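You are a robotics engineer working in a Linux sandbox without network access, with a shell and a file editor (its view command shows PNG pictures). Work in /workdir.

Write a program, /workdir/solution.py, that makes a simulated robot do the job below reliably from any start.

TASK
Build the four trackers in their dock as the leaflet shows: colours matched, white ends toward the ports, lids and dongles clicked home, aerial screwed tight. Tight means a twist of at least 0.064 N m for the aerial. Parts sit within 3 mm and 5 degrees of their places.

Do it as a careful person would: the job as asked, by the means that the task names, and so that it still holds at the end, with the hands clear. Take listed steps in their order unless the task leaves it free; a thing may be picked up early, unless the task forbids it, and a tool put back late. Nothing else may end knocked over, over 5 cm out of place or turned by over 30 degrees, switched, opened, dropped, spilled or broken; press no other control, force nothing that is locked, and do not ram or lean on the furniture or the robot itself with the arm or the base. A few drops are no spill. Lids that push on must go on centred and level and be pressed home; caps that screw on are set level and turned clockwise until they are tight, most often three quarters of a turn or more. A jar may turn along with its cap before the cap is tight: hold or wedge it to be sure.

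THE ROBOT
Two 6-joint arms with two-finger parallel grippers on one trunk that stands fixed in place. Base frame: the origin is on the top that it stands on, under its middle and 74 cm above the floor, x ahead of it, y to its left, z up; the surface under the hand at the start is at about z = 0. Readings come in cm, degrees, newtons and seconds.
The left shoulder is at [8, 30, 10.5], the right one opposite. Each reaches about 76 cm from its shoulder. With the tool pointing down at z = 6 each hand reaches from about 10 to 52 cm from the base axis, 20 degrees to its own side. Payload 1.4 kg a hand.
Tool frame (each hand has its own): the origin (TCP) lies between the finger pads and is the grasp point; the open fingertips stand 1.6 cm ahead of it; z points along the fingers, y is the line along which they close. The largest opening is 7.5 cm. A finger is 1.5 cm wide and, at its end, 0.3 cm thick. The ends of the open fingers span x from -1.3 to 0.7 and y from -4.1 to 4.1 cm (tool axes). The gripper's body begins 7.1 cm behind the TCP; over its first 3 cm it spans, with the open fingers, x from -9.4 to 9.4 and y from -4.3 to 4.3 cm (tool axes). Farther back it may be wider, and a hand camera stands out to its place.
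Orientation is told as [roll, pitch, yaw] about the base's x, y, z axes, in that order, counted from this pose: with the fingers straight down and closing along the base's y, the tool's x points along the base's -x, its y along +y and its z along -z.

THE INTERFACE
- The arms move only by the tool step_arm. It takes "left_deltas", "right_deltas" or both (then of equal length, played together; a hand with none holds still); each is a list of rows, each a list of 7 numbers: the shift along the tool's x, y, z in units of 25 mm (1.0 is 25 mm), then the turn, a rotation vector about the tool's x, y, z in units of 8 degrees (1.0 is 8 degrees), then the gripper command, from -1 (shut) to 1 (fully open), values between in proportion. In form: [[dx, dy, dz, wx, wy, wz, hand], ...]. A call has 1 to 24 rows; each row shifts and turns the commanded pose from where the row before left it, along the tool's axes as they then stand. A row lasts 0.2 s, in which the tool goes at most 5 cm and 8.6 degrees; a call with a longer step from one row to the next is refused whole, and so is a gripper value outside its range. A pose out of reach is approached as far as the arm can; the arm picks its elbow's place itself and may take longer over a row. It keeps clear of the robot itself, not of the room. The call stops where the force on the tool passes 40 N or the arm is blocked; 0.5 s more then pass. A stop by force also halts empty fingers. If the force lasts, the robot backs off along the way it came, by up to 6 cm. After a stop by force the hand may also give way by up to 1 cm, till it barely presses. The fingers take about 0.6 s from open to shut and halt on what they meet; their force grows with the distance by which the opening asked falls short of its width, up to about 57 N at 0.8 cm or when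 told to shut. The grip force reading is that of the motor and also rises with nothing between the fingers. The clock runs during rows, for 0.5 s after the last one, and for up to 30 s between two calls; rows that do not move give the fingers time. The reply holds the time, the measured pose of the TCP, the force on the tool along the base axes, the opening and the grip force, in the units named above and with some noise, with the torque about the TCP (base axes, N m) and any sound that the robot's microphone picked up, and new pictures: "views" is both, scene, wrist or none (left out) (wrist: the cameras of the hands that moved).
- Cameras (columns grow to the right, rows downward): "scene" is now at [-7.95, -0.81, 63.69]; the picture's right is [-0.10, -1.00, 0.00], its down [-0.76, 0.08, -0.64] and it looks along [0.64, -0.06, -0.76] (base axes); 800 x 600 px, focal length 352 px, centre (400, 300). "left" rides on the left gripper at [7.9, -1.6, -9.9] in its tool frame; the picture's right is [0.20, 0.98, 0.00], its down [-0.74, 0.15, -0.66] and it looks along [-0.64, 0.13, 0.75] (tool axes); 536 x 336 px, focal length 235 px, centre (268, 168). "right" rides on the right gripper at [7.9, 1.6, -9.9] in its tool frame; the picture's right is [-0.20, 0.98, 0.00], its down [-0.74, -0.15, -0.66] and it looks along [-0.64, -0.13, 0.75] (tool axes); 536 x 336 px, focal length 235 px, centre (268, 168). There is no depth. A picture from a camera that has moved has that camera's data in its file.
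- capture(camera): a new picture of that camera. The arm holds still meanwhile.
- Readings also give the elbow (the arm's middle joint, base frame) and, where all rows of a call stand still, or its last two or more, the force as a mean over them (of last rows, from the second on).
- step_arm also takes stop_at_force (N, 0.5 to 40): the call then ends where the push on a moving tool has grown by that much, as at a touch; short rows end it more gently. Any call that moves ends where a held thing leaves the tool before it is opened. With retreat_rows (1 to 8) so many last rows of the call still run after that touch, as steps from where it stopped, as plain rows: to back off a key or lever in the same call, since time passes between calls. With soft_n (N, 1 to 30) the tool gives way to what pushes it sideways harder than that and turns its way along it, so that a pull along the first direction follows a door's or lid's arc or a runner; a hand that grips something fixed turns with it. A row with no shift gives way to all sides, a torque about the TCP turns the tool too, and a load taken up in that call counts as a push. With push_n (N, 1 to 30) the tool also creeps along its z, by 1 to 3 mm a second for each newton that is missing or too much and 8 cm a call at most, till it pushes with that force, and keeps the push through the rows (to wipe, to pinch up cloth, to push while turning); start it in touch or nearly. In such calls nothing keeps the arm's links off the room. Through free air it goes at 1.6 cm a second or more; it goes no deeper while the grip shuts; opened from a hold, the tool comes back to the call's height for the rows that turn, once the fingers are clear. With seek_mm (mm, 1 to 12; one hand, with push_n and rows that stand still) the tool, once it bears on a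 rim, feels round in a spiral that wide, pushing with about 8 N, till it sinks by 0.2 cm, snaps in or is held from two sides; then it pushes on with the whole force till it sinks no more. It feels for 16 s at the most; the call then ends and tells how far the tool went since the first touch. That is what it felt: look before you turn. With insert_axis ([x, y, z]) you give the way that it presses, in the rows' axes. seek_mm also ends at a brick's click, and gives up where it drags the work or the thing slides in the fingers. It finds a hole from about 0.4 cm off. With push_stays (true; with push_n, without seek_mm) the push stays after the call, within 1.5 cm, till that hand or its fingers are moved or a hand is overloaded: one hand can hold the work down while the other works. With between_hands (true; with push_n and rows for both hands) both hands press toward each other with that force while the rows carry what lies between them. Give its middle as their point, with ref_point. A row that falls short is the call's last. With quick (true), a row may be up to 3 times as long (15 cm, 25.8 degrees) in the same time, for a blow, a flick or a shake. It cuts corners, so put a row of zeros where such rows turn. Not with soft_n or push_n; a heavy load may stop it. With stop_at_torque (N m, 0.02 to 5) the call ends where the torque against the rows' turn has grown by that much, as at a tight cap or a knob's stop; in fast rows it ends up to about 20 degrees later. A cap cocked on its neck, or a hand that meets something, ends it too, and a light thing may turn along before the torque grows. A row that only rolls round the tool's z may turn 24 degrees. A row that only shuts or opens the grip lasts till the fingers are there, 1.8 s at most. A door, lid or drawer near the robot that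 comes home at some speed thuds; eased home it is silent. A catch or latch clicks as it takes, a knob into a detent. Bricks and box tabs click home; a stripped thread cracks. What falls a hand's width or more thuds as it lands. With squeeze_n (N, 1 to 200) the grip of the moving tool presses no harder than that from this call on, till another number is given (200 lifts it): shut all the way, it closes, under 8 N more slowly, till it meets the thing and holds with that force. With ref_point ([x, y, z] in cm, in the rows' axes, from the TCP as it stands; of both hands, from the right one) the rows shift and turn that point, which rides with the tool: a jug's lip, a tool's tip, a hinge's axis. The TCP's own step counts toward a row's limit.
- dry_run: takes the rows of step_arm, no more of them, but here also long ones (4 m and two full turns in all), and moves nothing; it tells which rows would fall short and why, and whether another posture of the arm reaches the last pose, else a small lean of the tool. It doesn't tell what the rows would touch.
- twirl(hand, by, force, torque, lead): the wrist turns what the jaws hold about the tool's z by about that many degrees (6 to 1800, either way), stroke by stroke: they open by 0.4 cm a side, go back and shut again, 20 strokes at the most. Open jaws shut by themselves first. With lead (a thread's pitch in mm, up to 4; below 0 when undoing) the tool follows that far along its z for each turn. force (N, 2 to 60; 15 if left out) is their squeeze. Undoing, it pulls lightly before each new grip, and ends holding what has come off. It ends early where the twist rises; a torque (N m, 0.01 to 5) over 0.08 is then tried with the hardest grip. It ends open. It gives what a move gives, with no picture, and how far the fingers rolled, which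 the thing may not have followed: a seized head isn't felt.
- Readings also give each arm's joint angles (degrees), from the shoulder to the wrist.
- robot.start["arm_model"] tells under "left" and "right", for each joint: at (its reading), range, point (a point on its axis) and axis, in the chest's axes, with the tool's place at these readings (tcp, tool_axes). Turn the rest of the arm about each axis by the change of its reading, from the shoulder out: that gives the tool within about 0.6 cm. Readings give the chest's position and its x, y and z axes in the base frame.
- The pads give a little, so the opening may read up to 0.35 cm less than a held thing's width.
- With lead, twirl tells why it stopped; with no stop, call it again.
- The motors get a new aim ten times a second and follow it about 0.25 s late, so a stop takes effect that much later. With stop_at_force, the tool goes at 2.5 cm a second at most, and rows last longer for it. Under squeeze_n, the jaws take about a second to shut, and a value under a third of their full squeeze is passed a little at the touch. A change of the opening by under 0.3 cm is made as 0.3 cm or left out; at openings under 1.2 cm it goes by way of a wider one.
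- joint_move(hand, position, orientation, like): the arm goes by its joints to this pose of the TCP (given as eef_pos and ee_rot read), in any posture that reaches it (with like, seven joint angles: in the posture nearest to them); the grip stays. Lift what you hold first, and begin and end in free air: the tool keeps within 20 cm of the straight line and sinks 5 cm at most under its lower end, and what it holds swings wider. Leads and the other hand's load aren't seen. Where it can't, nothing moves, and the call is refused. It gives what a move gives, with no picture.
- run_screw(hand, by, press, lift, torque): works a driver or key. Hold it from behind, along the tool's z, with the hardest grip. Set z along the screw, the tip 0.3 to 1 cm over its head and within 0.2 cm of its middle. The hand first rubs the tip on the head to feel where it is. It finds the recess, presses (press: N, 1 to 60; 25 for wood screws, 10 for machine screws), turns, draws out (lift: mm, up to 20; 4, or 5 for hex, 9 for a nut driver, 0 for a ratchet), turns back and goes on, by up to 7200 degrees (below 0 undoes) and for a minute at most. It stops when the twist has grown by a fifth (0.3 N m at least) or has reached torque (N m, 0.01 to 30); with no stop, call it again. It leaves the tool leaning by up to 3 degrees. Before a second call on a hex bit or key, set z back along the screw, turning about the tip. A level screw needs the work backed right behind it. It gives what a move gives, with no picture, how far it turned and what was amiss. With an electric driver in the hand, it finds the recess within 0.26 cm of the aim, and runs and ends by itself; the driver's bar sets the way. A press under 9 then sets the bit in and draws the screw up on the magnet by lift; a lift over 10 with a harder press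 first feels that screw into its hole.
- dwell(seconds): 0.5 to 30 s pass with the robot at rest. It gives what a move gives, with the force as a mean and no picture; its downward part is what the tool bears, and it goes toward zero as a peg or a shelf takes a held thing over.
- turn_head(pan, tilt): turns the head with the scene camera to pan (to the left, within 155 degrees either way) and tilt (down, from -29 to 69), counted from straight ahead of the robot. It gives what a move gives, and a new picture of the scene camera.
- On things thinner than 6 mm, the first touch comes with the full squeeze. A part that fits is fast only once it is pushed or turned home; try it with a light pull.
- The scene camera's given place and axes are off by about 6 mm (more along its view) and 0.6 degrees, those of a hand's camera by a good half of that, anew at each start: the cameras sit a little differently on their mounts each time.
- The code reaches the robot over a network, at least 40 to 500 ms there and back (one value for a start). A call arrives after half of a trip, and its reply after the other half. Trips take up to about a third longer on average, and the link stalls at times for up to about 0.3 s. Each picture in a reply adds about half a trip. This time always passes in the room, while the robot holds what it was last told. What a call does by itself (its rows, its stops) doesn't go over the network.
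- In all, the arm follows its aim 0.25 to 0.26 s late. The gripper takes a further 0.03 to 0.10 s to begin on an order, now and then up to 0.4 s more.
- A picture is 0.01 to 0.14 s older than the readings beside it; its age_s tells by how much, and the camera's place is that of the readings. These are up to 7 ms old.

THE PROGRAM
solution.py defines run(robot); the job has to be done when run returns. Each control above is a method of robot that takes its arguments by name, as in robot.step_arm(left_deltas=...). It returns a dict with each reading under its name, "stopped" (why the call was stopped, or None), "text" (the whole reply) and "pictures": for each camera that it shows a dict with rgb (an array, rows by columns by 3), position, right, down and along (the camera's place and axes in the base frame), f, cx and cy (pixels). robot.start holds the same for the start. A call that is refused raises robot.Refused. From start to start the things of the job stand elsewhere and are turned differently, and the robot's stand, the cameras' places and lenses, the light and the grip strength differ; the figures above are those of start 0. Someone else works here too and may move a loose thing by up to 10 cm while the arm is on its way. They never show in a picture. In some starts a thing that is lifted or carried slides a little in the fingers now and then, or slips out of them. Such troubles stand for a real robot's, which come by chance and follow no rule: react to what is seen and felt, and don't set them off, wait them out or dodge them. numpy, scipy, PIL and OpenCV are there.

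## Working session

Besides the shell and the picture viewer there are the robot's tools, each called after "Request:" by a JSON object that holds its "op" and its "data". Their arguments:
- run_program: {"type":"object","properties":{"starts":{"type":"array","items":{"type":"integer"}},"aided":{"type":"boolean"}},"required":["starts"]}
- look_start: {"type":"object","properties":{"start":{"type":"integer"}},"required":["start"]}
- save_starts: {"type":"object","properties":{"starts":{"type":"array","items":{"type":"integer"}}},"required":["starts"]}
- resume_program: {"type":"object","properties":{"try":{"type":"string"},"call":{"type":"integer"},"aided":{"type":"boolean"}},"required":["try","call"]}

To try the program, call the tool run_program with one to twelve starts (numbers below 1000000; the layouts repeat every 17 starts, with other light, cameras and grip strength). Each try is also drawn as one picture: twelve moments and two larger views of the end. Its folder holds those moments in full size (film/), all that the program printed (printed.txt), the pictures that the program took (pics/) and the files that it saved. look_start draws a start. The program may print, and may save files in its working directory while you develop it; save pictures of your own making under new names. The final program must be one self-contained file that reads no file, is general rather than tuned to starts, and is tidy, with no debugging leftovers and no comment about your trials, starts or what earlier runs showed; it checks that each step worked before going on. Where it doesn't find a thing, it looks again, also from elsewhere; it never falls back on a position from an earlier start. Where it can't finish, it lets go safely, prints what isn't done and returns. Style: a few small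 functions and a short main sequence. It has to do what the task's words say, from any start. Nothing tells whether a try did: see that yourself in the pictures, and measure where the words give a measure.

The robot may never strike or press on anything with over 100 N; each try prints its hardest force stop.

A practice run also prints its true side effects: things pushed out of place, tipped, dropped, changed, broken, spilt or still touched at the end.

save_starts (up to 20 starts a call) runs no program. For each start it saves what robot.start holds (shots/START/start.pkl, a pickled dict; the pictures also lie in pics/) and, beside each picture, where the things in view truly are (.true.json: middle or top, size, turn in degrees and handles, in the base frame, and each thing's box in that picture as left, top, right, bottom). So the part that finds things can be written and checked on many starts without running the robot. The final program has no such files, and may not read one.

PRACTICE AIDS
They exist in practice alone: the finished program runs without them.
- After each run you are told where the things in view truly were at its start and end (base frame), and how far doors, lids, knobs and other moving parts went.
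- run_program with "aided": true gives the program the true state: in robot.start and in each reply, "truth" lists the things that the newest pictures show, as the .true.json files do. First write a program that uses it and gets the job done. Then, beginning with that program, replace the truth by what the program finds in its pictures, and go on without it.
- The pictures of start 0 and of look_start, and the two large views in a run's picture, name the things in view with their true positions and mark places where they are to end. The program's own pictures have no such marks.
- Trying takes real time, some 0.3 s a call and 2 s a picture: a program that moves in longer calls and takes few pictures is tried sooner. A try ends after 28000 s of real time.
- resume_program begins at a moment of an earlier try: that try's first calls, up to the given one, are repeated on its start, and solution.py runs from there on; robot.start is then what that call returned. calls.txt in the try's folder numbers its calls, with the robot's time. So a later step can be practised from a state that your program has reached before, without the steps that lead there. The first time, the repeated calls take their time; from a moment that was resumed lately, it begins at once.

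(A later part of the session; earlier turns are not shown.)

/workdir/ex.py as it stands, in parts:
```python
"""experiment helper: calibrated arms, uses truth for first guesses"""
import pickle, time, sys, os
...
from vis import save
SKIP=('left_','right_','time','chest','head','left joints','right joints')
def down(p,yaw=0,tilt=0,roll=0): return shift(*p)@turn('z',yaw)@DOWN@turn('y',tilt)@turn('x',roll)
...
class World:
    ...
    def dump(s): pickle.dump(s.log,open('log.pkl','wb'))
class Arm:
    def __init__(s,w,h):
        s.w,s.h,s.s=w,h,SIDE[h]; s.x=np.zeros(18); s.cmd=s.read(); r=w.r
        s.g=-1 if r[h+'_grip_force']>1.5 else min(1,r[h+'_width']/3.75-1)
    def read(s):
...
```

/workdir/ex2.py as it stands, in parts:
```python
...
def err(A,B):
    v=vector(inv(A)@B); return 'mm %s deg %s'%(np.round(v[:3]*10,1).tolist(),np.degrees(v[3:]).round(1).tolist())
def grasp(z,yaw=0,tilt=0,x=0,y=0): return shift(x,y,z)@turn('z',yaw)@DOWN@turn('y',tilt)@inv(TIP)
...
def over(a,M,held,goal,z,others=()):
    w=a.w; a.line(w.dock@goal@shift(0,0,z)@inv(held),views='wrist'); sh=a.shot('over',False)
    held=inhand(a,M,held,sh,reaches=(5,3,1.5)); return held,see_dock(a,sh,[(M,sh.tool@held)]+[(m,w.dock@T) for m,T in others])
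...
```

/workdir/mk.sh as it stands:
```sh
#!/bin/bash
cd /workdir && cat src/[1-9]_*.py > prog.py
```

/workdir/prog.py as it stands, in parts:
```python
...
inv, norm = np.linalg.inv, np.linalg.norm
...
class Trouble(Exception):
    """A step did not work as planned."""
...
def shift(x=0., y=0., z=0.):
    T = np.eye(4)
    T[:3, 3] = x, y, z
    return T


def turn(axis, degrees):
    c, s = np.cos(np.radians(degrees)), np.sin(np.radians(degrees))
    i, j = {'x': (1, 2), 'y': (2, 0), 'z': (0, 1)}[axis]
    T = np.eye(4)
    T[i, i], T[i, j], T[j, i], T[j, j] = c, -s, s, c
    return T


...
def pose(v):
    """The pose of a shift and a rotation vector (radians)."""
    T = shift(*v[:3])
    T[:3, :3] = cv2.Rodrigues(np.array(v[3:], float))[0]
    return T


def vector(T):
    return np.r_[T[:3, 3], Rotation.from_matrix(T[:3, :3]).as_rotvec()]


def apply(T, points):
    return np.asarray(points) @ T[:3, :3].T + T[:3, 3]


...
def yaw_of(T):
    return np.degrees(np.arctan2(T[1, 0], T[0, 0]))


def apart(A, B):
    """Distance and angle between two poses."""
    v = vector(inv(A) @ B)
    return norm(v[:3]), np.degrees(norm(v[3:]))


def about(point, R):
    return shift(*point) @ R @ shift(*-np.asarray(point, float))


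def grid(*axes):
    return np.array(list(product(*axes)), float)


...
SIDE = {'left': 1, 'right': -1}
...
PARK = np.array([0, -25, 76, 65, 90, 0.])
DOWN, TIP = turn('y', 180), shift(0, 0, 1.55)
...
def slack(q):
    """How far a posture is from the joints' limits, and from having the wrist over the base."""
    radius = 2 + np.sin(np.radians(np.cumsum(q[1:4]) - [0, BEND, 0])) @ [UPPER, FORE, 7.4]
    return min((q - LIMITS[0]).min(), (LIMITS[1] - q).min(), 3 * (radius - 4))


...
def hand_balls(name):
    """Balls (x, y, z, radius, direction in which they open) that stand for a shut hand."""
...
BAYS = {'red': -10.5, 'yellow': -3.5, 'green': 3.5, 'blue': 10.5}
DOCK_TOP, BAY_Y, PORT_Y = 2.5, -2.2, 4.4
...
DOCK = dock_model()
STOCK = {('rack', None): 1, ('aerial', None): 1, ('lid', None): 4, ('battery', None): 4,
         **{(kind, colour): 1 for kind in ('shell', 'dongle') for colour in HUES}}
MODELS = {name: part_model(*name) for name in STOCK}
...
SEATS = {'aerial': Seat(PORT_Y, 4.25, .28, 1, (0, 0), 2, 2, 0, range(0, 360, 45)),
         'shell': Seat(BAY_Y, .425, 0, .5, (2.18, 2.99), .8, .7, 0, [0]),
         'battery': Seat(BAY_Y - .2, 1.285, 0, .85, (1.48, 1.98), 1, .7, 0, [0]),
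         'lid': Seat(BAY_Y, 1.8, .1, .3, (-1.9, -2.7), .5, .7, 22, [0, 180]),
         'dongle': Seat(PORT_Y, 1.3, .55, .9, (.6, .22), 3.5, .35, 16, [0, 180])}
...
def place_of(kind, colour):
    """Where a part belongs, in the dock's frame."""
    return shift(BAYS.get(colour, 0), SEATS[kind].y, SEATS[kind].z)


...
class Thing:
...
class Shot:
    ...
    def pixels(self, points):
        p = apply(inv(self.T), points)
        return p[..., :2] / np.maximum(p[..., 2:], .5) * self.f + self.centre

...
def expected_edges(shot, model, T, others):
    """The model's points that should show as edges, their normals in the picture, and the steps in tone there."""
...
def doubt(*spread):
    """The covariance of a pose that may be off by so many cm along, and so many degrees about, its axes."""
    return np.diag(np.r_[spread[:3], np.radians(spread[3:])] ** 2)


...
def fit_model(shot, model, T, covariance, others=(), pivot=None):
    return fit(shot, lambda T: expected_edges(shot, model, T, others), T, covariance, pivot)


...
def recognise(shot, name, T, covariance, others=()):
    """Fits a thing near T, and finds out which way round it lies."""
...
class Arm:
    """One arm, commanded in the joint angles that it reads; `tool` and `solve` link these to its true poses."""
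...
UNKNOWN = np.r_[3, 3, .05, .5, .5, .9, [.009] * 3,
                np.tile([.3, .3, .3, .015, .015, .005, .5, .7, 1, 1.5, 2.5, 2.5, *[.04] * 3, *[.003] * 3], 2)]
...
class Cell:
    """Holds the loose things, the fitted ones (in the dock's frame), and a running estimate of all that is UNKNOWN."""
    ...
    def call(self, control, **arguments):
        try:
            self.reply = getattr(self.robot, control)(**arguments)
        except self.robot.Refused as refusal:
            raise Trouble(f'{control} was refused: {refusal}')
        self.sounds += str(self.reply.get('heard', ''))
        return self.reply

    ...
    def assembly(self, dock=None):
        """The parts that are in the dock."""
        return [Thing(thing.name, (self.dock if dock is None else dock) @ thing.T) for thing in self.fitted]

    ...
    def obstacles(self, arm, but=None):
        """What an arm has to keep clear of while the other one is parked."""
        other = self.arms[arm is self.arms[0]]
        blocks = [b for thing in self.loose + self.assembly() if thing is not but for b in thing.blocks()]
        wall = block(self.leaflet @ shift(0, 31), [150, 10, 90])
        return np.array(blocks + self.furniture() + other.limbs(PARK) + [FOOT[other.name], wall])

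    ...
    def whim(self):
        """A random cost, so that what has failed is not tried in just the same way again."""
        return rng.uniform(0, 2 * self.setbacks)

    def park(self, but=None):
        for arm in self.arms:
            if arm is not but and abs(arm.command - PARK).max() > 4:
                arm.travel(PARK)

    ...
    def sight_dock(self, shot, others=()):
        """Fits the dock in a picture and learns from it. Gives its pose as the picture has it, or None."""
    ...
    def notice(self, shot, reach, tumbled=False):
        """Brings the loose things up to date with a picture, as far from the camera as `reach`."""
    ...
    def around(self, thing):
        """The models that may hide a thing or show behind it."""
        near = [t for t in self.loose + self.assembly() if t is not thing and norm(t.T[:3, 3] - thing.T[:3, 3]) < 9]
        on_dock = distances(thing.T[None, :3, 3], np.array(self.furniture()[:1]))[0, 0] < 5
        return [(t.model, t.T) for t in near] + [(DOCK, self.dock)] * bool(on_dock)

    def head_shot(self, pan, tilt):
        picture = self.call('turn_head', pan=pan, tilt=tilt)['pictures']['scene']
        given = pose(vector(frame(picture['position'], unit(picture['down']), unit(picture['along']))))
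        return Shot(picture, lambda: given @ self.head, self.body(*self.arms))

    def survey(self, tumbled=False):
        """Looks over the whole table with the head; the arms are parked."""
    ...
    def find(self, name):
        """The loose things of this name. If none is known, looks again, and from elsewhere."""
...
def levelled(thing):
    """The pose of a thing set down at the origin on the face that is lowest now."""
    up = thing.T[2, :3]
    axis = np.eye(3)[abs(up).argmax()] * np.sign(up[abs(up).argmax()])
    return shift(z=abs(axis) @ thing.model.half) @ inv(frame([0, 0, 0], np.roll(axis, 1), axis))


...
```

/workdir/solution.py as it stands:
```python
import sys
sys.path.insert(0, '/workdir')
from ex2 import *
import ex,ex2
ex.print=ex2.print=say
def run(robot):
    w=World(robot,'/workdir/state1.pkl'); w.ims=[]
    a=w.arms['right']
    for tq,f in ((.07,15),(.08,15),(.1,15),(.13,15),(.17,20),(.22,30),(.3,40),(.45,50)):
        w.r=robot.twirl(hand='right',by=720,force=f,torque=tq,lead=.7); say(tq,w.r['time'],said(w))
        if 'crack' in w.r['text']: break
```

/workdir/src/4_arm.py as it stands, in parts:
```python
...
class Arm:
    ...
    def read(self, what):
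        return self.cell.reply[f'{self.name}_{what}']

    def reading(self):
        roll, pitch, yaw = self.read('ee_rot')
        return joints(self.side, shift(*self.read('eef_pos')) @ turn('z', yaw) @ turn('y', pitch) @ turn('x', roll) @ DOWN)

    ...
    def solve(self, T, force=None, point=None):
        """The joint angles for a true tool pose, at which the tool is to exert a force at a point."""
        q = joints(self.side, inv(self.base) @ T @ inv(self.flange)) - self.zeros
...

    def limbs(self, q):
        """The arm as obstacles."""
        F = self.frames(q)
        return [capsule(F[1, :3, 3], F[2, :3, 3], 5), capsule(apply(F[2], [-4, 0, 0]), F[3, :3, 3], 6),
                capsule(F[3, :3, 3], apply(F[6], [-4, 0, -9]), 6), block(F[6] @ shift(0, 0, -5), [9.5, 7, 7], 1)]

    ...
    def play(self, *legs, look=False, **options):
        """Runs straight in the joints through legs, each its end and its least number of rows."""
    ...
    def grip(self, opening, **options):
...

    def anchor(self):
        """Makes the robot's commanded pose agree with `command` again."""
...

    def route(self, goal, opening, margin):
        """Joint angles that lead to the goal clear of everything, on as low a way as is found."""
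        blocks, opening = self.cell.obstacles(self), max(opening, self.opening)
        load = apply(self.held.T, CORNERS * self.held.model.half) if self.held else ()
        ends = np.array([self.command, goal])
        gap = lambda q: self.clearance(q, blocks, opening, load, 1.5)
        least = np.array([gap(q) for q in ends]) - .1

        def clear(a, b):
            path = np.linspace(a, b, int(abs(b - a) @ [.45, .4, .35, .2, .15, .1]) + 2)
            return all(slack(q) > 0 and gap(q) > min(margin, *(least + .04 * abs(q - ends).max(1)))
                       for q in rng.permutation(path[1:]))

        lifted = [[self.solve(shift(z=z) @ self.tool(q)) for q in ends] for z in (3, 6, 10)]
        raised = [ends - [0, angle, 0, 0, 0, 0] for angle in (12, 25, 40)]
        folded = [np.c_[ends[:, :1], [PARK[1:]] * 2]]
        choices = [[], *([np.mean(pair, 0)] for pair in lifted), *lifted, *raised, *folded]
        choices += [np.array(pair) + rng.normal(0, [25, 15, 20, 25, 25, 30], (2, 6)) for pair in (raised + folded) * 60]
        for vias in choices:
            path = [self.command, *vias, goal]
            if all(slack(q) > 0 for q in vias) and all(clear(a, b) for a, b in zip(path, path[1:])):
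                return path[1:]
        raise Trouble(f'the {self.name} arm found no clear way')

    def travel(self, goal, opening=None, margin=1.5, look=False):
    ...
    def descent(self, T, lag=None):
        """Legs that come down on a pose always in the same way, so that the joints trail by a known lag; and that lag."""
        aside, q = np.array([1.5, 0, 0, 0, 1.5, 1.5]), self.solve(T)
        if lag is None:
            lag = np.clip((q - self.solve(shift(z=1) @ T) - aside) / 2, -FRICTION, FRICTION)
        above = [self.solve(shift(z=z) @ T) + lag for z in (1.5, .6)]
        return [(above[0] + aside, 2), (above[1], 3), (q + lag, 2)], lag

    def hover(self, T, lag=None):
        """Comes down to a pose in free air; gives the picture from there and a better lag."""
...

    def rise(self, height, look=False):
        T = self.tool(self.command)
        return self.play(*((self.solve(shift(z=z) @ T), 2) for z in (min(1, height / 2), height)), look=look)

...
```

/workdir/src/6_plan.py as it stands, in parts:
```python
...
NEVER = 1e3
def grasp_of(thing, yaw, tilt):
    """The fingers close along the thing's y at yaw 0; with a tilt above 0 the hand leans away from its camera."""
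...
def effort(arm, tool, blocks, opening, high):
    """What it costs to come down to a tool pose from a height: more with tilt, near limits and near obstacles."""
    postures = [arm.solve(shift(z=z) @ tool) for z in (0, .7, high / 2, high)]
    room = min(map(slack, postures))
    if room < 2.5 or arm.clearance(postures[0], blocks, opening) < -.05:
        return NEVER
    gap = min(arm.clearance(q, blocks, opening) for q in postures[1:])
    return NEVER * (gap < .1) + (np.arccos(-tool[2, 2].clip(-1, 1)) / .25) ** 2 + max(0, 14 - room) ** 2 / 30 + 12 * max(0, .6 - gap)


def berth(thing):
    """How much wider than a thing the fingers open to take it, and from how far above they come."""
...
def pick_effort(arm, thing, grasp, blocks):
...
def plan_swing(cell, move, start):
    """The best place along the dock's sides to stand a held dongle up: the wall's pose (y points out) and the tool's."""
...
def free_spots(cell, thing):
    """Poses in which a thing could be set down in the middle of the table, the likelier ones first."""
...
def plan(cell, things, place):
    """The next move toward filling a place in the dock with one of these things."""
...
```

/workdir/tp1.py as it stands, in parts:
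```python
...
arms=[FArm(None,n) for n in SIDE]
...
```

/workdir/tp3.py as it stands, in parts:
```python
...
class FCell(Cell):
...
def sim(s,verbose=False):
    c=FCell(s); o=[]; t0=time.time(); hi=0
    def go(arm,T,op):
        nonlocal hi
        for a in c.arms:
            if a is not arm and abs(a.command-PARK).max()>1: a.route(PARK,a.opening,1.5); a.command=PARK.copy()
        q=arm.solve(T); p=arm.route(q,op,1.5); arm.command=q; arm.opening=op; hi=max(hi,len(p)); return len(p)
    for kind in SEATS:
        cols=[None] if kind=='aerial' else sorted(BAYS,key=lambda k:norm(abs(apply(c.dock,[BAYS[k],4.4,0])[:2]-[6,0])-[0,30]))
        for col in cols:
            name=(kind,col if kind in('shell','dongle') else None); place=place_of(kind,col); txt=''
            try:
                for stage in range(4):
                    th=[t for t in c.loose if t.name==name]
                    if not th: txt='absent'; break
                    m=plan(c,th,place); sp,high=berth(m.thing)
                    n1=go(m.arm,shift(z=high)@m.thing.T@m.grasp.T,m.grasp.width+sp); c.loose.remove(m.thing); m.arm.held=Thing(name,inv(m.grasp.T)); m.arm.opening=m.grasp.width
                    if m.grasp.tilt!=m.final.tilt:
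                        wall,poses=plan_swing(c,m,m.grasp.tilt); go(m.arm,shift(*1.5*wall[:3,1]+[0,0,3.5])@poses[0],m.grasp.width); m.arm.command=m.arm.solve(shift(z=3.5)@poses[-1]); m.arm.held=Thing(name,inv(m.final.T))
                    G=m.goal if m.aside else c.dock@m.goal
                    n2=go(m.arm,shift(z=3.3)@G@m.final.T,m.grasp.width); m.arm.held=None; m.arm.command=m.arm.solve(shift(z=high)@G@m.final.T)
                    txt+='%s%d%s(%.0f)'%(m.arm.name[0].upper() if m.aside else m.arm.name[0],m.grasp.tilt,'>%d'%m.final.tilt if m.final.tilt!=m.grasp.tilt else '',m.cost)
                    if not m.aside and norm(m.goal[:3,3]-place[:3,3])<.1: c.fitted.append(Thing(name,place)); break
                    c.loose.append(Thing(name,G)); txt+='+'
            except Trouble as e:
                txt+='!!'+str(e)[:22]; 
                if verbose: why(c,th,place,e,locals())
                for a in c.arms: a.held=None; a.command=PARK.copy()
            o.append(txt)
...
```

```bash
cd /workdir; python3 - <<'E'
import re
p='src/4_arm.py'; s=open(p).read()
s=s.replace('''    def limbs(self, q):''','''    def over(self, T, height):
        """Joint angles for a height over a pose: straight above it where the arm reaches that, else leaning back."""
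        for straight in (height, min(height, 1.7)):
            q = self.solve(shift(z=straight) @ T)
            if slack(q) > 2.5:
                break
        return q - [0, np.degrees((height - straight) / norm(T[:2, 3] - [6, 30 * self.side])), 0, 0, 0, 0]

    def limbs(self, q):''')
s=s.replace('''        least = np.array([gap(q) for q in ends]) - .1
''','''        least, room = np.array([gap(q) for q in ends]) - .1, min(0, slack(self.command) - .1)
''').replace("return all(slack(q) > 0 and gap(q)","return all(slack(q) > room and gap(q)")
s=s.replace("[[self.solve(shift(z=z) @ self.tool(q)) for q in ends] for z in (3, 6, 10)]","[[self.over(self.tool(q), z) for q in ends] for z in (3, 6, 10)]")
s=s.replace("np.array([1.5, 0, 0, 0, 1.5, 1.5])","np.array([.9, 0, 0, 0, 1.2, 1.2])")
s=s.replace("above = [self.solve(shift(z=z) @ T) + lag for z in (1.5, .6)]","above = [self.solve(shift(z=z) @ T) + lag for z in (1.5, .6)]")
s=s.replace("return self.play(*((self.solve(shift(z=z) @ T), 2) for z in (min(1, height / 2), height)), look=look)","return self.play(*((self.over(T, z), 2) for z in (min(1.5, height / 2), height)), look=look)")
s=s.replace('''    def rise(self''','''    def land(self, T):
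        """Comes down to a pose at which the tool touches nothing, and makes up for what it falls short."""
        self.play(*self.descent(T)[0])
        for _ in range(5):
            miss = (T @ TIP - self.tool() @ TIP)[:3, 3]
            if abs(miss[2]) < .12 and norm(miss) < .3:
                break
            self.play((self.solve(shift(*.8 * miss) @ self.tool(self.command)), 1))

    def rise(self''')
open(p,'w').write(s)
p='src/6_plan.py'; s=open(p).read()
s=s.replace("postures = [arm.solve(shift(z=z) @ tool) for z in (0, .7, high / 2, high)]","postures = [arm.over(tool, z) for z in (0, .7, high / 2, high)]")
open(p,'w').write(s)
p='tp3.py'; s=open(p).read()
s=s.replace("def go(arm,T,op):","def go(arm,h,T,op):").replace("q=arm.solve(T); p=","q=arm.over(T,h); p=")
s=s.replace("go(m.arm,shift(z=high)@m.thing.T","go(m.arm,high,m.thing.T").replace("go(m.arm,shift(*1.5*wall[:3,1]+[0,0,3.5])@poses[0]","go(m.arm,3.5,shift(*1.5*wall[:3,1])@poses[0]").replace("go(m.arm,shift(z=3.3)@G","go(m.arm,3.3,G")
s=s.replace("m.arm.solve(shift(z=3.5)@poses[-1])","m.arm.over(poses[-1],3.5)").replace("m.arm.solve(shift(z=high)@G@m.final.T)","m.arm.over(G@m.final.T,high)")
open(p,'w').write(s)
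E
cat > src/7_work.py <<'E'
# ---------------------------------------------------------------- Handling a part

FIRM, LIGHT = 45, 3  # squeezes: to carry a part, and to let it turn between the pads


def approach(cell, name, place):
    """Plans a move and brings its hand over the part, till a look from there bears the plan out."""
    for _ in range(6):
        move = plan(cell, cell.find(name), place)
        arm, (spare, high) = move.arm, berth(move.thing)
        cell.park(but=arm)
        cell.notice(arm.travel(arm.over(move.thing.T @ move.grasp.T, high), move.grasp.width + spare, look=True), 28)
        for thing in cell.loose:
            distance, angle = apart(thing.T, move.thing.T)
            if thing.name == name and distance < 1.5 and angle < 15:
                if pick_effort(arm, thing, move.grasp, cell.obstacles(arm, but=thing)) < NEVER:
                    return move._replace(thing=thing)
    raise Trouble('it is never where it was seen')


def straddle(cell, arm, thing, grasp):
    """Lowers the open fingers around a part, by a close look. Gives the part's pose."""
    shot, _ = arm.hover(shift(z=1.6) @ thing.T @ grasp.T)
    seen = recognise(shot, thing.name, thing.T, doubt(.35, .35, .08, .5, .5, 2), cell.around(thing))
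    if seen.quality < .45 or apart(seen.T, thing.T)[1] > 15:
        raise Trouble('it is not under the hand')
    arm.land(seen.T @ grasp.T)
    return seen.T


def take(cell, move):
    arm, grasp = move.arm, move.grasp
    T = straddle(cell, arm, move.thing, grasp)
    arm.grip(0, squeeze_n=FIRM)
    if abs(arm.read('width') + .1 - grasp.width) > .35:
        raise Trouble('the fingers did not close on it')
    offset = vector(inv(arm.tool()) @ T @ grasp.T) * [1, 0, 1, 0, 1, 0]
    arm.held = Thing(move.thing.name, pose(offset) @ inv(grasp.T))
    cell.loose.remove(move.thing)
    arm.rise(3.5)


def release(arm, spare, high):
    """Takes the load off the hand, opens it and lifts it clear. Gives the picture from there."""
    arm.play((arm.reading(), 2))
    arm.held = None
    arm.grip(arm.read('width') + .2 + spare)
    return arm.rise(high, look=True)


def set_down(cell, arm, T):
    """Puts the held part on the table."""
    thing, tool = Thing(arm.held.name, T), T @ inv(arm.held.T)
    arm.travel(arm.over(tool, 3.3))
    legs, lag = arm.descent(shift(z=.3) @ tool)
    arm.play(*legs, (arm.solve(tool, [0, 0, -1.5], T[:3, 3]) + lag, 3))
    cell.loose.append(thing)
    release(arm, *berth(thing))


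def sight(cell, arm, shot, turns=(0,)):
    """Finds the dock in a hand's picture, and how the part lies in the fingers. Gives the dock's pose."""
    if arm.read('width') < .6:
        raise Trouble('it has slipped from the fingers')
    model, guess = arm.held.model, arm.held.T
    dock = cell.sight_dock(shot, [Thing(arm.held.name, arm.tool() @ guess)])
    if dock is None:
        raise Trouble('the dock is not where it was')
    tool, others = arm.tool(), [(DOCK, dock), *((thing.model, thing.T) for thing in cell.assembly(dock))]
    fits = [fit_model(shot, model, tool @ about(TIP[:3, 3], turn('y', angle)) @ guess, spread, others, tool @ TIP)[:2]
            for angle in turns for spread in (doubt(.1, .03, .1, .7, 1.5, .7), doubt(.4, .04, .4, 1, 7, 1))]
    T, agreed = max(fits, key=lambda found: found[1] - .01 * apart(found[0], tool @ guess)[0])
    if agreed < .45:
        raise Trouble('it is not to be seen in the fingers')
    arm.held = Thing(arm.held.name, inv(tool) @ T)
    return dock


def tilt_in_hand(arm, grasp):
    """The tilt that a grasp has now."""
    T = inv(turn('z', grasp.yaw) @ DOWN) @ inv(arm.held.T)
    return np.degrees(np.arctan2(T[0, 2], T[2, 2]))


def stand_up(cell, move):
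    """Swings a dongle's plug down: it is held lightly and pushed against the side of the dock."""
    arm, end, push = move.arm, move.final.tilt, 2.6
    for _ in range(4):
        start = tilt_in_hand(arm, move.grasp)
        if abs(start - end) < 9:
            return
        found = plan_swing(cell, move, start)
        if not found:
            break
        wall, poses = found
        out = wall[:3, 1]
        arm.travel(arm.over(shift(*1.5 * out) @ poses[0], 3.5))
        arm.land(shift(*.6 * out) @ poses[0])
        arm.grip(0, squeeze_n=LIGHT)
        arm.play(*((arm.solve(T, -push * (.6 + .08 * k) * out, apply(T, TIP[:3, 3])), 3) for k, T in enumerate(poses)))
        arm.grip(0, squeeze_n=FIRM)
        arm.play((arm.solve(shift(*.8 * out) @ poses[-1]), 3))
        sight(cell, arm, arm.rise(3.5, look=True), np.linspace(0, 1.3, 7) * (start - end))
        push *= 1.3 if (tilt_in_hand(arm, move.grasp) - end) * (start - end) > 0 else .8
    raise Trouble('it does not stand up in the fingers')


# ---------------------------------------------------------------- Fitting a part into the dock

def cornered(part, foot, signs, offset, height, tilted):
    """The tool's pose for a held part, off its place and dipped toward one corner of its foot."""
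    corner = np.array(SEATS[part.kind].corner)
    lean = tilted * signs * (corner != 0) * np.minimum(14, 5.4 / np.maximum(abs(corner), .1))
    dip = about([*signs * abs(corner), 0], turn('y', lean[0]) @ turn('x', -lean[1]))
    return foot @ shift(*offset * signs * np.sign(corner), height) @ dip @ shift(z=part.model.half[2]) @ inv(part.T)


def feel_in(cell, arm, place, lag):
    """Dips one corner of the held part over the rim, slides it into that corner and levels it. Tells if it sank in."""
    part, seat = arm.held, SEATS[arm.held.kind]
    foot, depth = place @ shift(z=seat.rest - part.model.half[2]), seat.rim - seat.rest
    blocks, width = cell.obstacles(arm), arm.read('width')
    signs = min(grid((-1, 1), (-1, 1)),
                key=lambda s: effort(arm, cornered(part, foot, s, -.2, depth - .2, 1), blocks, width, 1.7) + cell.whim())
    sideways = foot[:3, :2] @ (signs * np.sign(seat.corner)) * (1.5 if part.kind == 'dongle' else 2)
    stages = [(-.2, depth - .2, 1, 0, 2, 3), (0, depth - .2, 1, 1, 2, 5), (0, 0, 0, .5, 4, 5), (0, 0, 0, 0, 4, 2)]
    arm.play(*arm.descent(cornered(part, foot, signs, -.2, depth + .1, 1), lag)[0],
             *((arm.solve(cornered(part, foot, signs, *where), side * sideways - [0, 0, down], foot[:3, 3]) + lag, rows)
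               for *where, side, down, rows in stages))
    miss = (inv(place) @ arm.tool() @ part.T)[:3, 3]
    return norm(miss[:2]) < .3 and miss[2] - seat.rest < max(.25, depth / 2)


def click_home(cell, arm, place):
    """Presses the held part down, a little harder each time, till it is heard to snap in."""
    tool, cell.sounds = arm.tool(), ''
    for force in SEATS[arm.held.kind].push + np.arange(0, 13, 4):
        if 'snap' not in cell.sounds:
            arm.play((arm.solve(tool, [0, 0, -force], place[:3, 3]), 5))
    arm.play((arm.solve(tool), 4))
    return 'snap' in cell.sounds


def insert(cell, arm, goal, click):
    """Brings the held part to its goal in the dock and lets go of it there. Gives the picture from above it."""
    name, seat = arm.held.name, SEATS[arm.held.kind]
    dock = sight(cell, arm, arm.travel(arm.over(cell.dock @ goal @ inv(arm.held.T), seat.rim + 2.5), look=True))
    for _ in range(4):
        lag = None
        for _ in range(2):
            shot, lag = arm.hover(shift(z=seat.rim + .7) @ dock @ goal @ inv(arm.held.T), lag)
            dock = sight(cell, arm, shot)
        if feel_in(cell, arm, dock @ goal, lag) and (not click or click_home(cell, arm, dock @ goal)):
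            return release(arm, seat.spare, berth(arm.held)[1] - 1.5)
        cell.setbacks += 1
        arm.play((arm.reading(), 2))
        dock = sight(cell, arm, arm.rise(seat.rim + 1.5, look=True))
    raise Trouble('it does not go in')


def inspect(cell, shot, name, goal):
    """Looks at a part that was put into the dock. Gives it as a loose thing if it is not seated."""
    dock = cell.sight_dock(shot, [Thing(name, cell.dock @ goal)])
    thing = Thing(name, (cell.dock if dock is None else dock) @ goal)
    seen = recognise(shot, name, thing.T, doubt(.15, .15, .15, 2, 2, 2), cell.around(thing))
    distance, angle = apart(seen.T, thing.T)
    return seen if seen.quality > .45 and (distance > .45 or angle > 7) else None


def install(cell, name, place):
    """Fetches a part and fits it, by way of other places where one grasp cannot do it."""
    for _ in range(8):
        move = approach(cell, name, place)
        take(cell, move)
        if move.aside:
            set_down(cell, move.arm, move.goal)
            continue
        if move.grasp.tilt != move.final.tilt:
            stand_up(cell, move)
        home = apart(move.goal, place)[0] < 1
        shot = insert(cell, move.arm, move.goal, click=home and SEATS[name[0]].push > 0)
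        astray = inspect(cell, shot, name, move.goal)
        if home and not astray:
            return cell.fitted.append(Thing(name, move.goal))
        cell.loose.append(astray or Thing(name, cell.dock @ move.goal))
    raise Trouble('it does not get to its place')


def tighten(cell):
    """Screws the aerial down till the wrist feels twice the twist that is asked for."""
    aerial = Thing(('aerial', None), cell.assembly()[0].T)
    options = []
    for arm in cell.arms:
        blocks = cell.obstacles(arm)
        costs = [pick_effort(arm, aerial, grasp_of(aerial, yaw, 0), blocks) for yaw in range(0, 360, 15)]
        options += [(np.roll(costs, -i + 5)[:11].sum() + 9 * costs[i] + cell.whim(), arm, 15 * i) for i in range(24)]
    _, arm, yaw = min(options, key=lambda option: option[0])
    grasp, (spare, high) = grasp_of(aerial, yaw, 0), berth(aerial)
    cell.park(but=arm)
    cell.sight_dock(arm.travel(arm.over(aerial.T @ grasp.T, high), grasp.width + spare, look=True))
    straddle(cell, arm, cell.assembly()[0], grasp)
    for _ in range(4):
        stopped = cell.call('twirl', hand=arm.name, by=720, force=20, torque=.13, lead=.7)['stopped']
        if stopped and 'rose to the torque' in stopped:
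            break
    arm.anchor()
    arm.grip(grasp.width + spare)
    arm.rise(high)
    if not stopped or 'rose to the torque' not in stopped:
        raise Trouble('the aerial does not come tight')


# ---------------------------------------------------------------- The job

def recover(cell):
    """Frees the hands, puts down what they hold, and parks the arms."""
    for arm in cell.arms:
        if abs(arm.command - PARK).max() > 4:
            arm.anchor()
            if arm.held and arm.read('width') > .6:
                arm.rise(2.5)
                set_down(cell, arm, parking_spot(cell, arm))
            elif arm.tool()[2, 3] < 14:
                release(arm, 1, 4)
        arm.held = None
    cell.park()


def parking_spot(cell, arm):
    thing, blocks = Thing(arm.held.name, arm.tool() @ arm.held.T), cell.obstacles(arm)
    for T in free_spots(cell, thing):
        if effort(arm, T @ inv(arm.held.T), blocks, arm.read('width') + 1.4, 5) < 15:
            return T
    raise Trouble('there is no room to put it down')


def persist(cell, step, *arguments):
    """Does a step; after a mishap, looks at the table anew and tries again."""
    for attempts_left in range(5, -1, -1):
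        try:
            return step(cell, *arguments)
        except Trouble as trouble:
            if not attempts_left:
                raise
            print(f'Trying again: {trouble}.')
            cell.setbacks += 1
            recover(cell)
            cell.survey(tumbled=True)


def get_ready(cell):
    """Parks the arms, and learns where the things and the hands truly are."""
    for arm in cell.arms:
        arm.play((np.r_[arm.command[0], PARK[1], arm.command[2:]], 2), (PARK, 2))
    cell.survey()
    for arm in cell.arms:
        persist(cell, Cell.calibrate, arm)
    cell.park()
    cell.survey()


def run(robot):
    cell = Cell(robot)
    todo = [('aerial', None), *product(('shell', 'battery', 'lid', 'dongle'), BAYS)]
    try:
        get_ready(cell)
        cramped = lambda colour: norm(abs(apply(cell.dock, [BAYS.get(colour, 0), PORT_Y, 0])[:2] - [6, 0]) - [0, 30])
        todo.sort(key=lambda job: (list(SEATS).index(job[0]), cramped(job[1])))
        while todo:
            kind, colour = todo[0]
            cell.setbacks = 0
            persist(cell, install, (kind, colour) if (kind, colour) in STOCK else (kind, None), place_of(kind, colour))
            if kind == 'aerial':
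                persist(cell, tighten)
            todo.pop(0)
        cell.park()
    except Trouble as trouble:
        print(f'Stopped, because {trouble}. Not done:', ', '.join(f'{colour or "the"} {kind}' for kind, colour in todo))
        try:
            recover(cell)
        except Trouble as trouble:
            print(f'The arms stay where they are, because {trouble}.')
E
./mk.sh; export OMP_NUM_THREADS=1; python3 -c "import prog"; cat lay.py; sed -n 1,60p tv1.py | head -30; cat runs/021_start1/printed.txt | head -30
```

```text
import pickle,numpy as np
def views(s): return pickle.load(open(f'/workdir/runs/0{27 if s<9 else 28}_start{s}/views.pkl','rb'))
def truths(s):
    th={}
    for r in views(s):
        for t in r['truth']: th.setdefault((t['name'],round(t['centre'][0]),round(t['centre'][1])),t)
    return list(th.values())
import time,sys
from prog import *
from lay import *
from kin import camT
def robot_hulls(r):
    H=[outline(b) for b in STAND+list(FOOT.values())]
    for h,s in SIDE.items():
        F=links(s,np.delete(r[h+'_joint angles'],2)); P=[f[:3,3] for f in F]
        H+=[outline(capsule(P[1],P[2],5)),outline(capsule(apply(F[2],[-4,0,0]),P[3],6)),outline(capsule(P[3],apply(F[6],[-4,0,-9]),6)),outline(block(F[6]@shift(0,0,-5),[9.5,7,7],1))]
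    return H
def shot_of(r): p=r['pictures']['scene']; return Shot(p,lambda:camT(p),robot_hulls(r))
if __name__=='__main__':
  for s in range(17):
    V=views(s); th=truths(s); t0=time.time(); sh=[shot_of(V[i]) for i in (4,5,6)]
    D=[find_dock(x) for x in sh]; t1=time.time(); L=[find_leaflet(x) for x in sh]; t2=time.time()
    d=[t for t in th if 'dock' in t['name']][0]; W=shift(*d['centre'][:2],2.5)@turn('z',d['yaw'])
    k=np.argmax([m for _,m in D]); T,q,_=fit_model(sh[k],DOCK,D[k][0],doubt(.5,.5,.6,.6,.6,1.5))
    l=max(L,key=lambda x:x[1])[0]@shift(0,9.65); lt=[(t['centre'][:2],t['yaw']) for t in th if t['name']=='leaflet']
    M=[camera_mount(V[0]['pictures'][h],h) for h in SIDE]
    print(s,np.round([m for _,m in D],2),np.round(apart(W,T),1),round(q,2),'leaf',np.round([m for _,m in L],2),l[:2,3].round(1),round(yaw_of(l)),lt,'mount',[(round(m[1],2),round(apart(MOUNT[h],m[0])[0],2)) for h,m in zip(SIDE,M)],'%.1f %.1f'%(t1-t0,t2-t1))
Traceback (most recent call last):
  File "solution.py", line 27, in run
    w.r=robot.twirl(hand='right',by=720,force=15,torque=.075,lead=.7); a.show('twirl'); sh=a.shot('tw'); T=locate(a,AERIAL,D@goal,'aer',False,.3); say(err(D@goal,T))
                                                                                           ~~~~~~^^^^^^
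  File "/workdir/ex.py", line 79, in shot
    r=s.w.r; p=r['pictures'][s.h]; tool=s.true()
                                        ~~~~~~^^
  File "/workdir/ex.py", line 42, in true
    x=s.x if x is None else x; T=s.read() if T is None else T
                                 ~~~~~~^^
  File "/workdir/ex.py", line 38, in read
    r=s.w.r; T=shift(*r[s.h+'_eef_pos']); a=r[s.h+'_ee_rot']
                      ~^^^^^^^^^^^^^^^^
KeyError: 'right_eef_pos'
```

```bash
cd /workdir; df -h /workdir | tail -1; du -sh runs; ls runs/020_start1 runs/020_start1/pics | head -20; head -5 runs/020_start1/calls.txt
cat > dbg.py <<'E'
"""development wrapper: logs what prog does to o.txt, keeps checkpoints and overlays"""
import sys,os,time,pickle,traceback,builtins
os.environ['OMP_NUM_THREADS']='1'
import prog
from prog import *
np.set_printoptions(precision=2,suppress=True,linewidth=200)
OUT=open('o.txt','w',buffering=1); S={'n':0,'cell':None,'truth':[],'im':0,'depth':0,'pic':0,'t0':time.time()}
SKIP=('left_','right_','time','chest','head','left joints','right joints')
def say(*a): builtins.print('%4d %5.0f'%(S['n'],S['cell'].reply['time'] if S['cell'] else 0)+' '*S['depth'],*a,file=OUT)
def pr(*a): say('PRINT',*a); builtins.print(S['n'],*a)
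prog.print=pr
def err(A,B):
    v=vector(inv(A)@B); return 'mm %s deg %s'%(np.round(v[:3]*10,1).tolist(),np.degrees(v[3:]).round(1).tolist())
def truth(name,T):
    L=[t for t in S['truth'] if name[0] in t['name'] and 'holder' not in t['name'] and (not name[1] or name[1] in t['name'])]
    return min(L,key=lambda t:norm(np.array(t['centre'])-T[:3,3]),default=None)
def tdock():
    d=[t for t in S['truth'] if 'dock' in t['name']]
    if d: S['dock']=shift(*d[0]['centre'][:2],2.5)@turn('z',d[0]['yaw'])
    return S.get('dock')
def vs(name,T):
    t=truth(name,T)
    return 'no truth' if t is None else 'true-est %s yaw %.0f/%.0f tilt %s'%(((np.array(t['centre'])-T[:3,3])*10).round(1).tolist(),t['yaw'],yaw_of(T),t['tilt'])
def indock(name,goal):
    D=tdock()
    if D is None: return 'no truth'
    t=truth(name,D@goal)
    return 'no truth' if t is None else 'TRUE off %s yaw %.0f tilt %s'%(((apply(inv(D),t['centre'])-goal[:3,3])*10).round(1).tolist(),(t['yaw']-yaw_of(D@goal)+180)%360-180,t['tilt'])
def overlay(shot,items,tag,crop=True):
    im=np.uint8(np.clip(shot.rgb*170*(.6+.4*shot.free[...,None]),0,255)); sc=2
    im=cv2.resize(im,None,fx=sc,fy=sc,interpolation=cv2.INTER_CUBIC)
    for k,(m,T) in enumerate(items):
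        try: P=expected_edges(shot,m,T,[])[0]
        except Exception: continue
        for u,v in (shot.pixels(P)+.5)*sc-.5: cv2.circle(im,(int(round(u)),int(round(v))),1,[(255,0,255),(0,255,255)][k>0],-1)
    S['im']+=1; cv2.putText(im,'%d %s'%(S['im'],tag),(8,26),0,.9,(0,0,255),2); os.makedirs('ov',exist_ok=True)
    cv2.imwrite('ov/%03d.jpg'%S['im'],im[...,::-1],[1,80]); return 'im%d'%S['im']
def keep(tag,shot,**k):
    cam=shot.camera; shot.camera=None; os.makedirs('sh',exist_ok=True)
    d=dict(shot.__dict__); d['rgb']=np.float16(d['rgb']); d['free']=np.uint8(d['free']); del d['tone']
    pickle.dump((tag,d,k),open('sh/%03d.pkl'%(S['im']),'wb')); shot.camera=cam
def wrap(owner,name,before=None,after=None):
    f=getattr(owner,name)
    def g(*a,**k):
        x=before(*a,**k) if before else None; S['depth']+=1
        try: r=f(*a,**k)
        except Trouble as e:
            S['depth']-=1; say('!!',name,e); raise
        S['depth']-=1
        if after: after(r,x,*a,**k)
        return r
    setattr(owner,name,g)
def a_call(r,x,c,control,**k):
    S['n']+=1; S['cell']=c
    if r.get('truth'): S['truth']=r['truth']
    t=[l for l in r['text'].split('\n') if not l.startswith(SKIP)]
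    if (t and control!='turn_head' and any('picture' not in l for l in t)) or r['stopped']: say('>',control,r['stopped'],t,{h:r[h+'_force'] for h in SIDE if h+'_deltas' in k})
wrap(Cell,'call',None,a_call)
def b_sd(c,shot,others=()): return c.belief.copy(),getattr(c,'dock',None)
def a_sd(r,x,c,shot,others=()):
    if r is None: say('dock not seen',overlay(shot,[(DOCK,c.dock)],'nodock')); keep('dock',shot,dock=c.dock)
    elif VERB: say('dock resid',err(c.dock,r),'step %.2f'%norm(c.belief-x[0]))
wrap(Cell,'sight_dock',b_sd,a_sd)
def a_survey(r,x,c,*a,**k):
    D=tdock(); say('survey',len(c.loose),'dock',err(D,c.dock) if D is not None else '', ' '.join('%s%s:%.2f'%((t.name[1] or '')[:1],t.kind[:3],t.quality) for t in c.loose))
wrap(Cell,'survey',None,a_survey)
wrap(Cell,'calibrate',lambda c,a:say('calibrate',a.name),lambda r,x,c,a:say('calibrated',(c.belief*UNKNOWN)[9:].reshape(2,18)[int(a.side<0)]))
wrap(Cell,'explore',lambda c:say('explore'))
def a_plan(m,x,c,things,place): say('plan %.1fs'%(time.time()-x),m.arm.name,m.thing.name,m.thing.T[:3,3].round(1),'q%.2f'%m.thing.quality,'yaw',m.grasp.yaw,'tilt',m.grasp.tilt,m.final.tilt,'cost %.1f'%m.cost,'ASIDE' if m.aside else '',m.goal[:2,3])
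wrap(prog,'plan',lambda *a:time.time(),a_plan)
def a_str(T,x,c,arm,thing,grasp): say('straddle moved',err(thing.T,T),vs(thing.name,T),'landed',err(T@grasp.T,arm.tool()))
wrap(prog,'straddle',None,a_str)
def a_rec(r,x,shot,name,T,cov,others=()):
    who=sys._getframe(2).f_code.co_name
    if who in('straddle','inspect'):
        say(who,'q%.2f'%r.quality,err(T,r.T),overlay(shot,[(r.model,r.T)],who))
        if KEEP: keep(who,shot,name=name,T=T,cov=cov,others=[(next((n for n in MODELS if MODELS[n] is m),'dock'),X) for m,X in others],truth=S['truth'])
wrap(prog,'recognise',None,a_rec)
wrap(prog,'take',None,lambda r,x,c,m:say('took w %.2f of %.2f'%(m.arm.read('width'),m.grasp.width),m.arm.read('grip_force')))
def b_sight(c,arm,shot,turns=(0,)):
    S['sight']=(c,arm,shot,arm.held.T,turns); return arm.held.T
FITS=[]
def a_fit(r,x,shot,model,*a,**k):
    if sys._getframe(2).f_code.co_name in('<listcomp>','sight') : FITS.append(round(r[1],2))
wrap(prog,'fit_model',None,a_fit)
def a_sight(D,x,c,arm,shot,turns=(0,)):
    T=arm.tool()@arm.held.T; t=truth(arm.held.name,T); TD=tdock()
    rel='' if t is None or TD is None else 'true-est in dock %s'%((apply(inv(TD),t['centre'])-apply(inv(D),T[:3,3]))*10).round(1).tolist()
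    say('sight',max(FITS,default=0),err(x,arm.held.T),rel,overlay(shot,[(arm.held.model,T),(DOCK,D)],'sight')); FITS.clear()
    if KEEP: keep('sight',shot,name=arm.held.name,held=x,tool=arm.tool(),dock=D,fitted=[(t.name,t.T) for t in c.fitted],turns=turns,truth=S['truth'])
_s=prog.sight
def sight_(c,arm,shot,turns=(0,)):
    x=arm.held.T
    try: D=_s(c,arm,shot,turns)
    except Trouble as e:
        say('!! sight',e,FITS,overlay(shot,[(arm.held.model,arm.tool()@x),(DOCK,c.dock)],'SIGHT FAIL')); FITS.clear()
        keep('sight',shot,name=arm.held.name,held=x,tool=arm.tool(),dock=c.dock,fitted=[(t.name,t.T) for t in c.fitted],turns=turns,truth=S['truth']); raise
    a_sight(D,x,c,arm,shot,turns); return D
prog.sight=sight_
wrap(prog,'feel_in',None,lambda r,x,c,arm,place,lag:say('feel_in',r,err(place,arm.tool()@arm.held.T)))
wrap(prog,'click_home',lambda c,a,p:S['n'],lambda r,x,c,arm,place:say('click',r,S['n']-x-1,err(place,arm.tool()@arm.held.T)))
wrap(prog,'inspect',None,lambda r,x,c,shot,name,goal:say('INSPECT',name,'ASTRAY' if r else 'ok',indock(name,goal)))
wrap(prog,'tilt_in_hand',None,lambda r,x,a,g:say('tilt in hand %.0f'%r))
wrap(prog,'set_down',lambda c,a,T:say('set down',T[:3,3]))
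wrap(prog,'recover',lambda c:say('recover'))
wrap(prog,'tighten',lambda c:say('tighten'))
def state(c):
    d={k:v for k,v in c.__dict__.items() if k not in('robot','reply','arms','loose','fitted')}
    return d,[{k:v for k,v in a.__dict__.items() if k!='cell'} for a in c.arms],[[(t.name,t.T,t.quality) for t in L] for L in(c.loose,c.fitted)],S['n']
def b_install(c,name,place):
    say('=== install',name,place[0,3],'real %.0fs'%(time.time()-S['t0'])); os.makedirs('ck',exist_ok=True); pickle.dump(state(c),open('ck/%d.pkl'%S['n'],'wb'))
    if STOP and STOP(c,name): raise SystemExit
wrap(prog,'install',b_install)
def restore(robot,path):
    d,arms,(loose,fitted),S['n']=pickle.load(open(path,'rb')); c=Cell.__new__(Cell); c.__dict__.update(d,robot=robot,reply=robot.start,arms=[],loose=[Thing(*t) for t in loose],fitted=[Thing(*t) for t in fitted])
    for a in arms:
        x=Arm.__new__(Arm); x.__dict__.update(a,cell=c,balls=hand_balls(a['name'])); c.arms.append(x)
    S['cell']=c; return c
VERB,KEEP,STOP=False,False,None
def main(robot,resume=None,first=None):
    try:
        if resume:
            c=restore(robot,resume); prog.get_ready=lambda cell:None; C=prog.Cell
            class Fake(C):
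                def __new__(k,r): return c
            prog.Cell=Fake; inst=prog.install; done={tuple(t.T[:3,3].round(1)) for t in c.fitted}
            prog.install=lambda cell,name,place: None if tuple(place[:3,3].round(1)) in done else inst(cell,name,place)
            if done: prog.tighten=lambda cell:None
            if first: first(c)
        prog.run(robot)
    except SystemExit: pass
    except Exception: pr(traceback.format_exc()[-900:])
    say('END real %.0fs'%(time.time()-S['t0'])); builtins.print('calls',S['n'],'fitted',len(S['cell'].fitted),'real %.0fs'%(time.time()-S['t0']))
E
cat > dev_solution.py <<'E'
import sys
sys.path.insert(0, '/workdir')
import dbg
dbg.VERB, dbg.KEEP = True, True
def run(robot):
    dbg.main(robot)
E
cp dev_solution.py solution.py
```

```text
/dev/vda        252G  2.5G   79G   3% /
903M	runs
runs/020_start1:
calls.txt
film
film.png
log.pkl
o.txt
pics
printed.txt
solution.py

runs/020_start1/pics:
000_left.json
000_left.png
000_right.json
000_right.png
000_scene.json
000_scene.png
003_right.json
003_right.png
007_right.json
1 1.4 s step_arm
2 3.3 s step_arm
3 4.4 s step_arm
4 5.5 s step_arm
5 7.4 s step_arm
```

Request:
{"op": "run_program", "data": {"starts": [1], "aided": true}}

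```text
start 1: the program ran to its end; ended at 817 s after 244 calls; force stops 0; side effects: none; picture: runs/030_start1/film.png
truly, at the start (base frame, cm): charging dock middle [22.2, -8.9, 1.8], turned 170.0 degrees; red tracker shell middle [54.4, 41.6, 1.0], turned -157.0 degrees; battery middle [34.2, 36.0, 0.8], turned -62.0 degrees; yellow tracker shell middle [19.8, 27.1, 1.0], turned -114.0 degrees; battery middle [20.9, 18.6, 0.8], turned -157.0 degrees; green tracker shell middle [12.2, 6.7, 1.0], turned 64.0 degrees; battery middle [26.2, 11.5, 0.8], turned 133.0 degrees; blue tracker shell middle [35.7, 5.6, 1.0], turned -55.0 degrees; battery middle [33.9, 27.1, 0.8], turned -3.0 degrees; tracker lid middle [44.8, -6.9, 0.7], turned 114.0 degrees; red dongle middle [45.7, -22.6, 0.6], turned 63.0 degrees; tracker lid middle [22.7, -29.9, 0.7], turned 110.0 degrees; yellow dongle middle [49.7, -34.8, 0.6], turned -80.0 degrees; tracker lid middle [43.4, -15.4, 0.7], turned -45.0 degrees; green dongle middle [47.4, -29.6, 0.6], turned -100.0 degrees; tracker lid middle [60.2, -29.1, 0.7], turned 122.0 degrees
truly, at the end (base frame, cm): charging dock middle [22.2, -9.0, 1.8], turned 170.0 degrees; battery middle [12.3, -4.8, 3.8], turned 170.0 degrees; green tracker shell middle [19.1, -6.1, 3.0], turned 170.0 degrees; blue tracker shell middle [12.3, -5.0, 3.0], turned 170.0 degrees; battery middle [33.9, 27.1, 0.8], turned -3.0 degrees
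61 Trying again: the left arm stopped: out of reach.
144 Trying again: it is not under the hand.
156 Trying again: it is not under the hand.
214 Trying again: it is not under the hand.
224 Trying again: no arm can bring it to its place.
229 Trying again: no arm can bring it to its place.
234 Trying again: no arm can bring it to its place.
239 Trying again: no arm can bring it to its place.
244 Stopped, because no arm can bring it to its place. Not done: red battery, blue lid, green lid, yellow lid, red lid, blue dongle, green dongle, yellow dongle, red dongle
calls 244 fitted 8 real 464s
```

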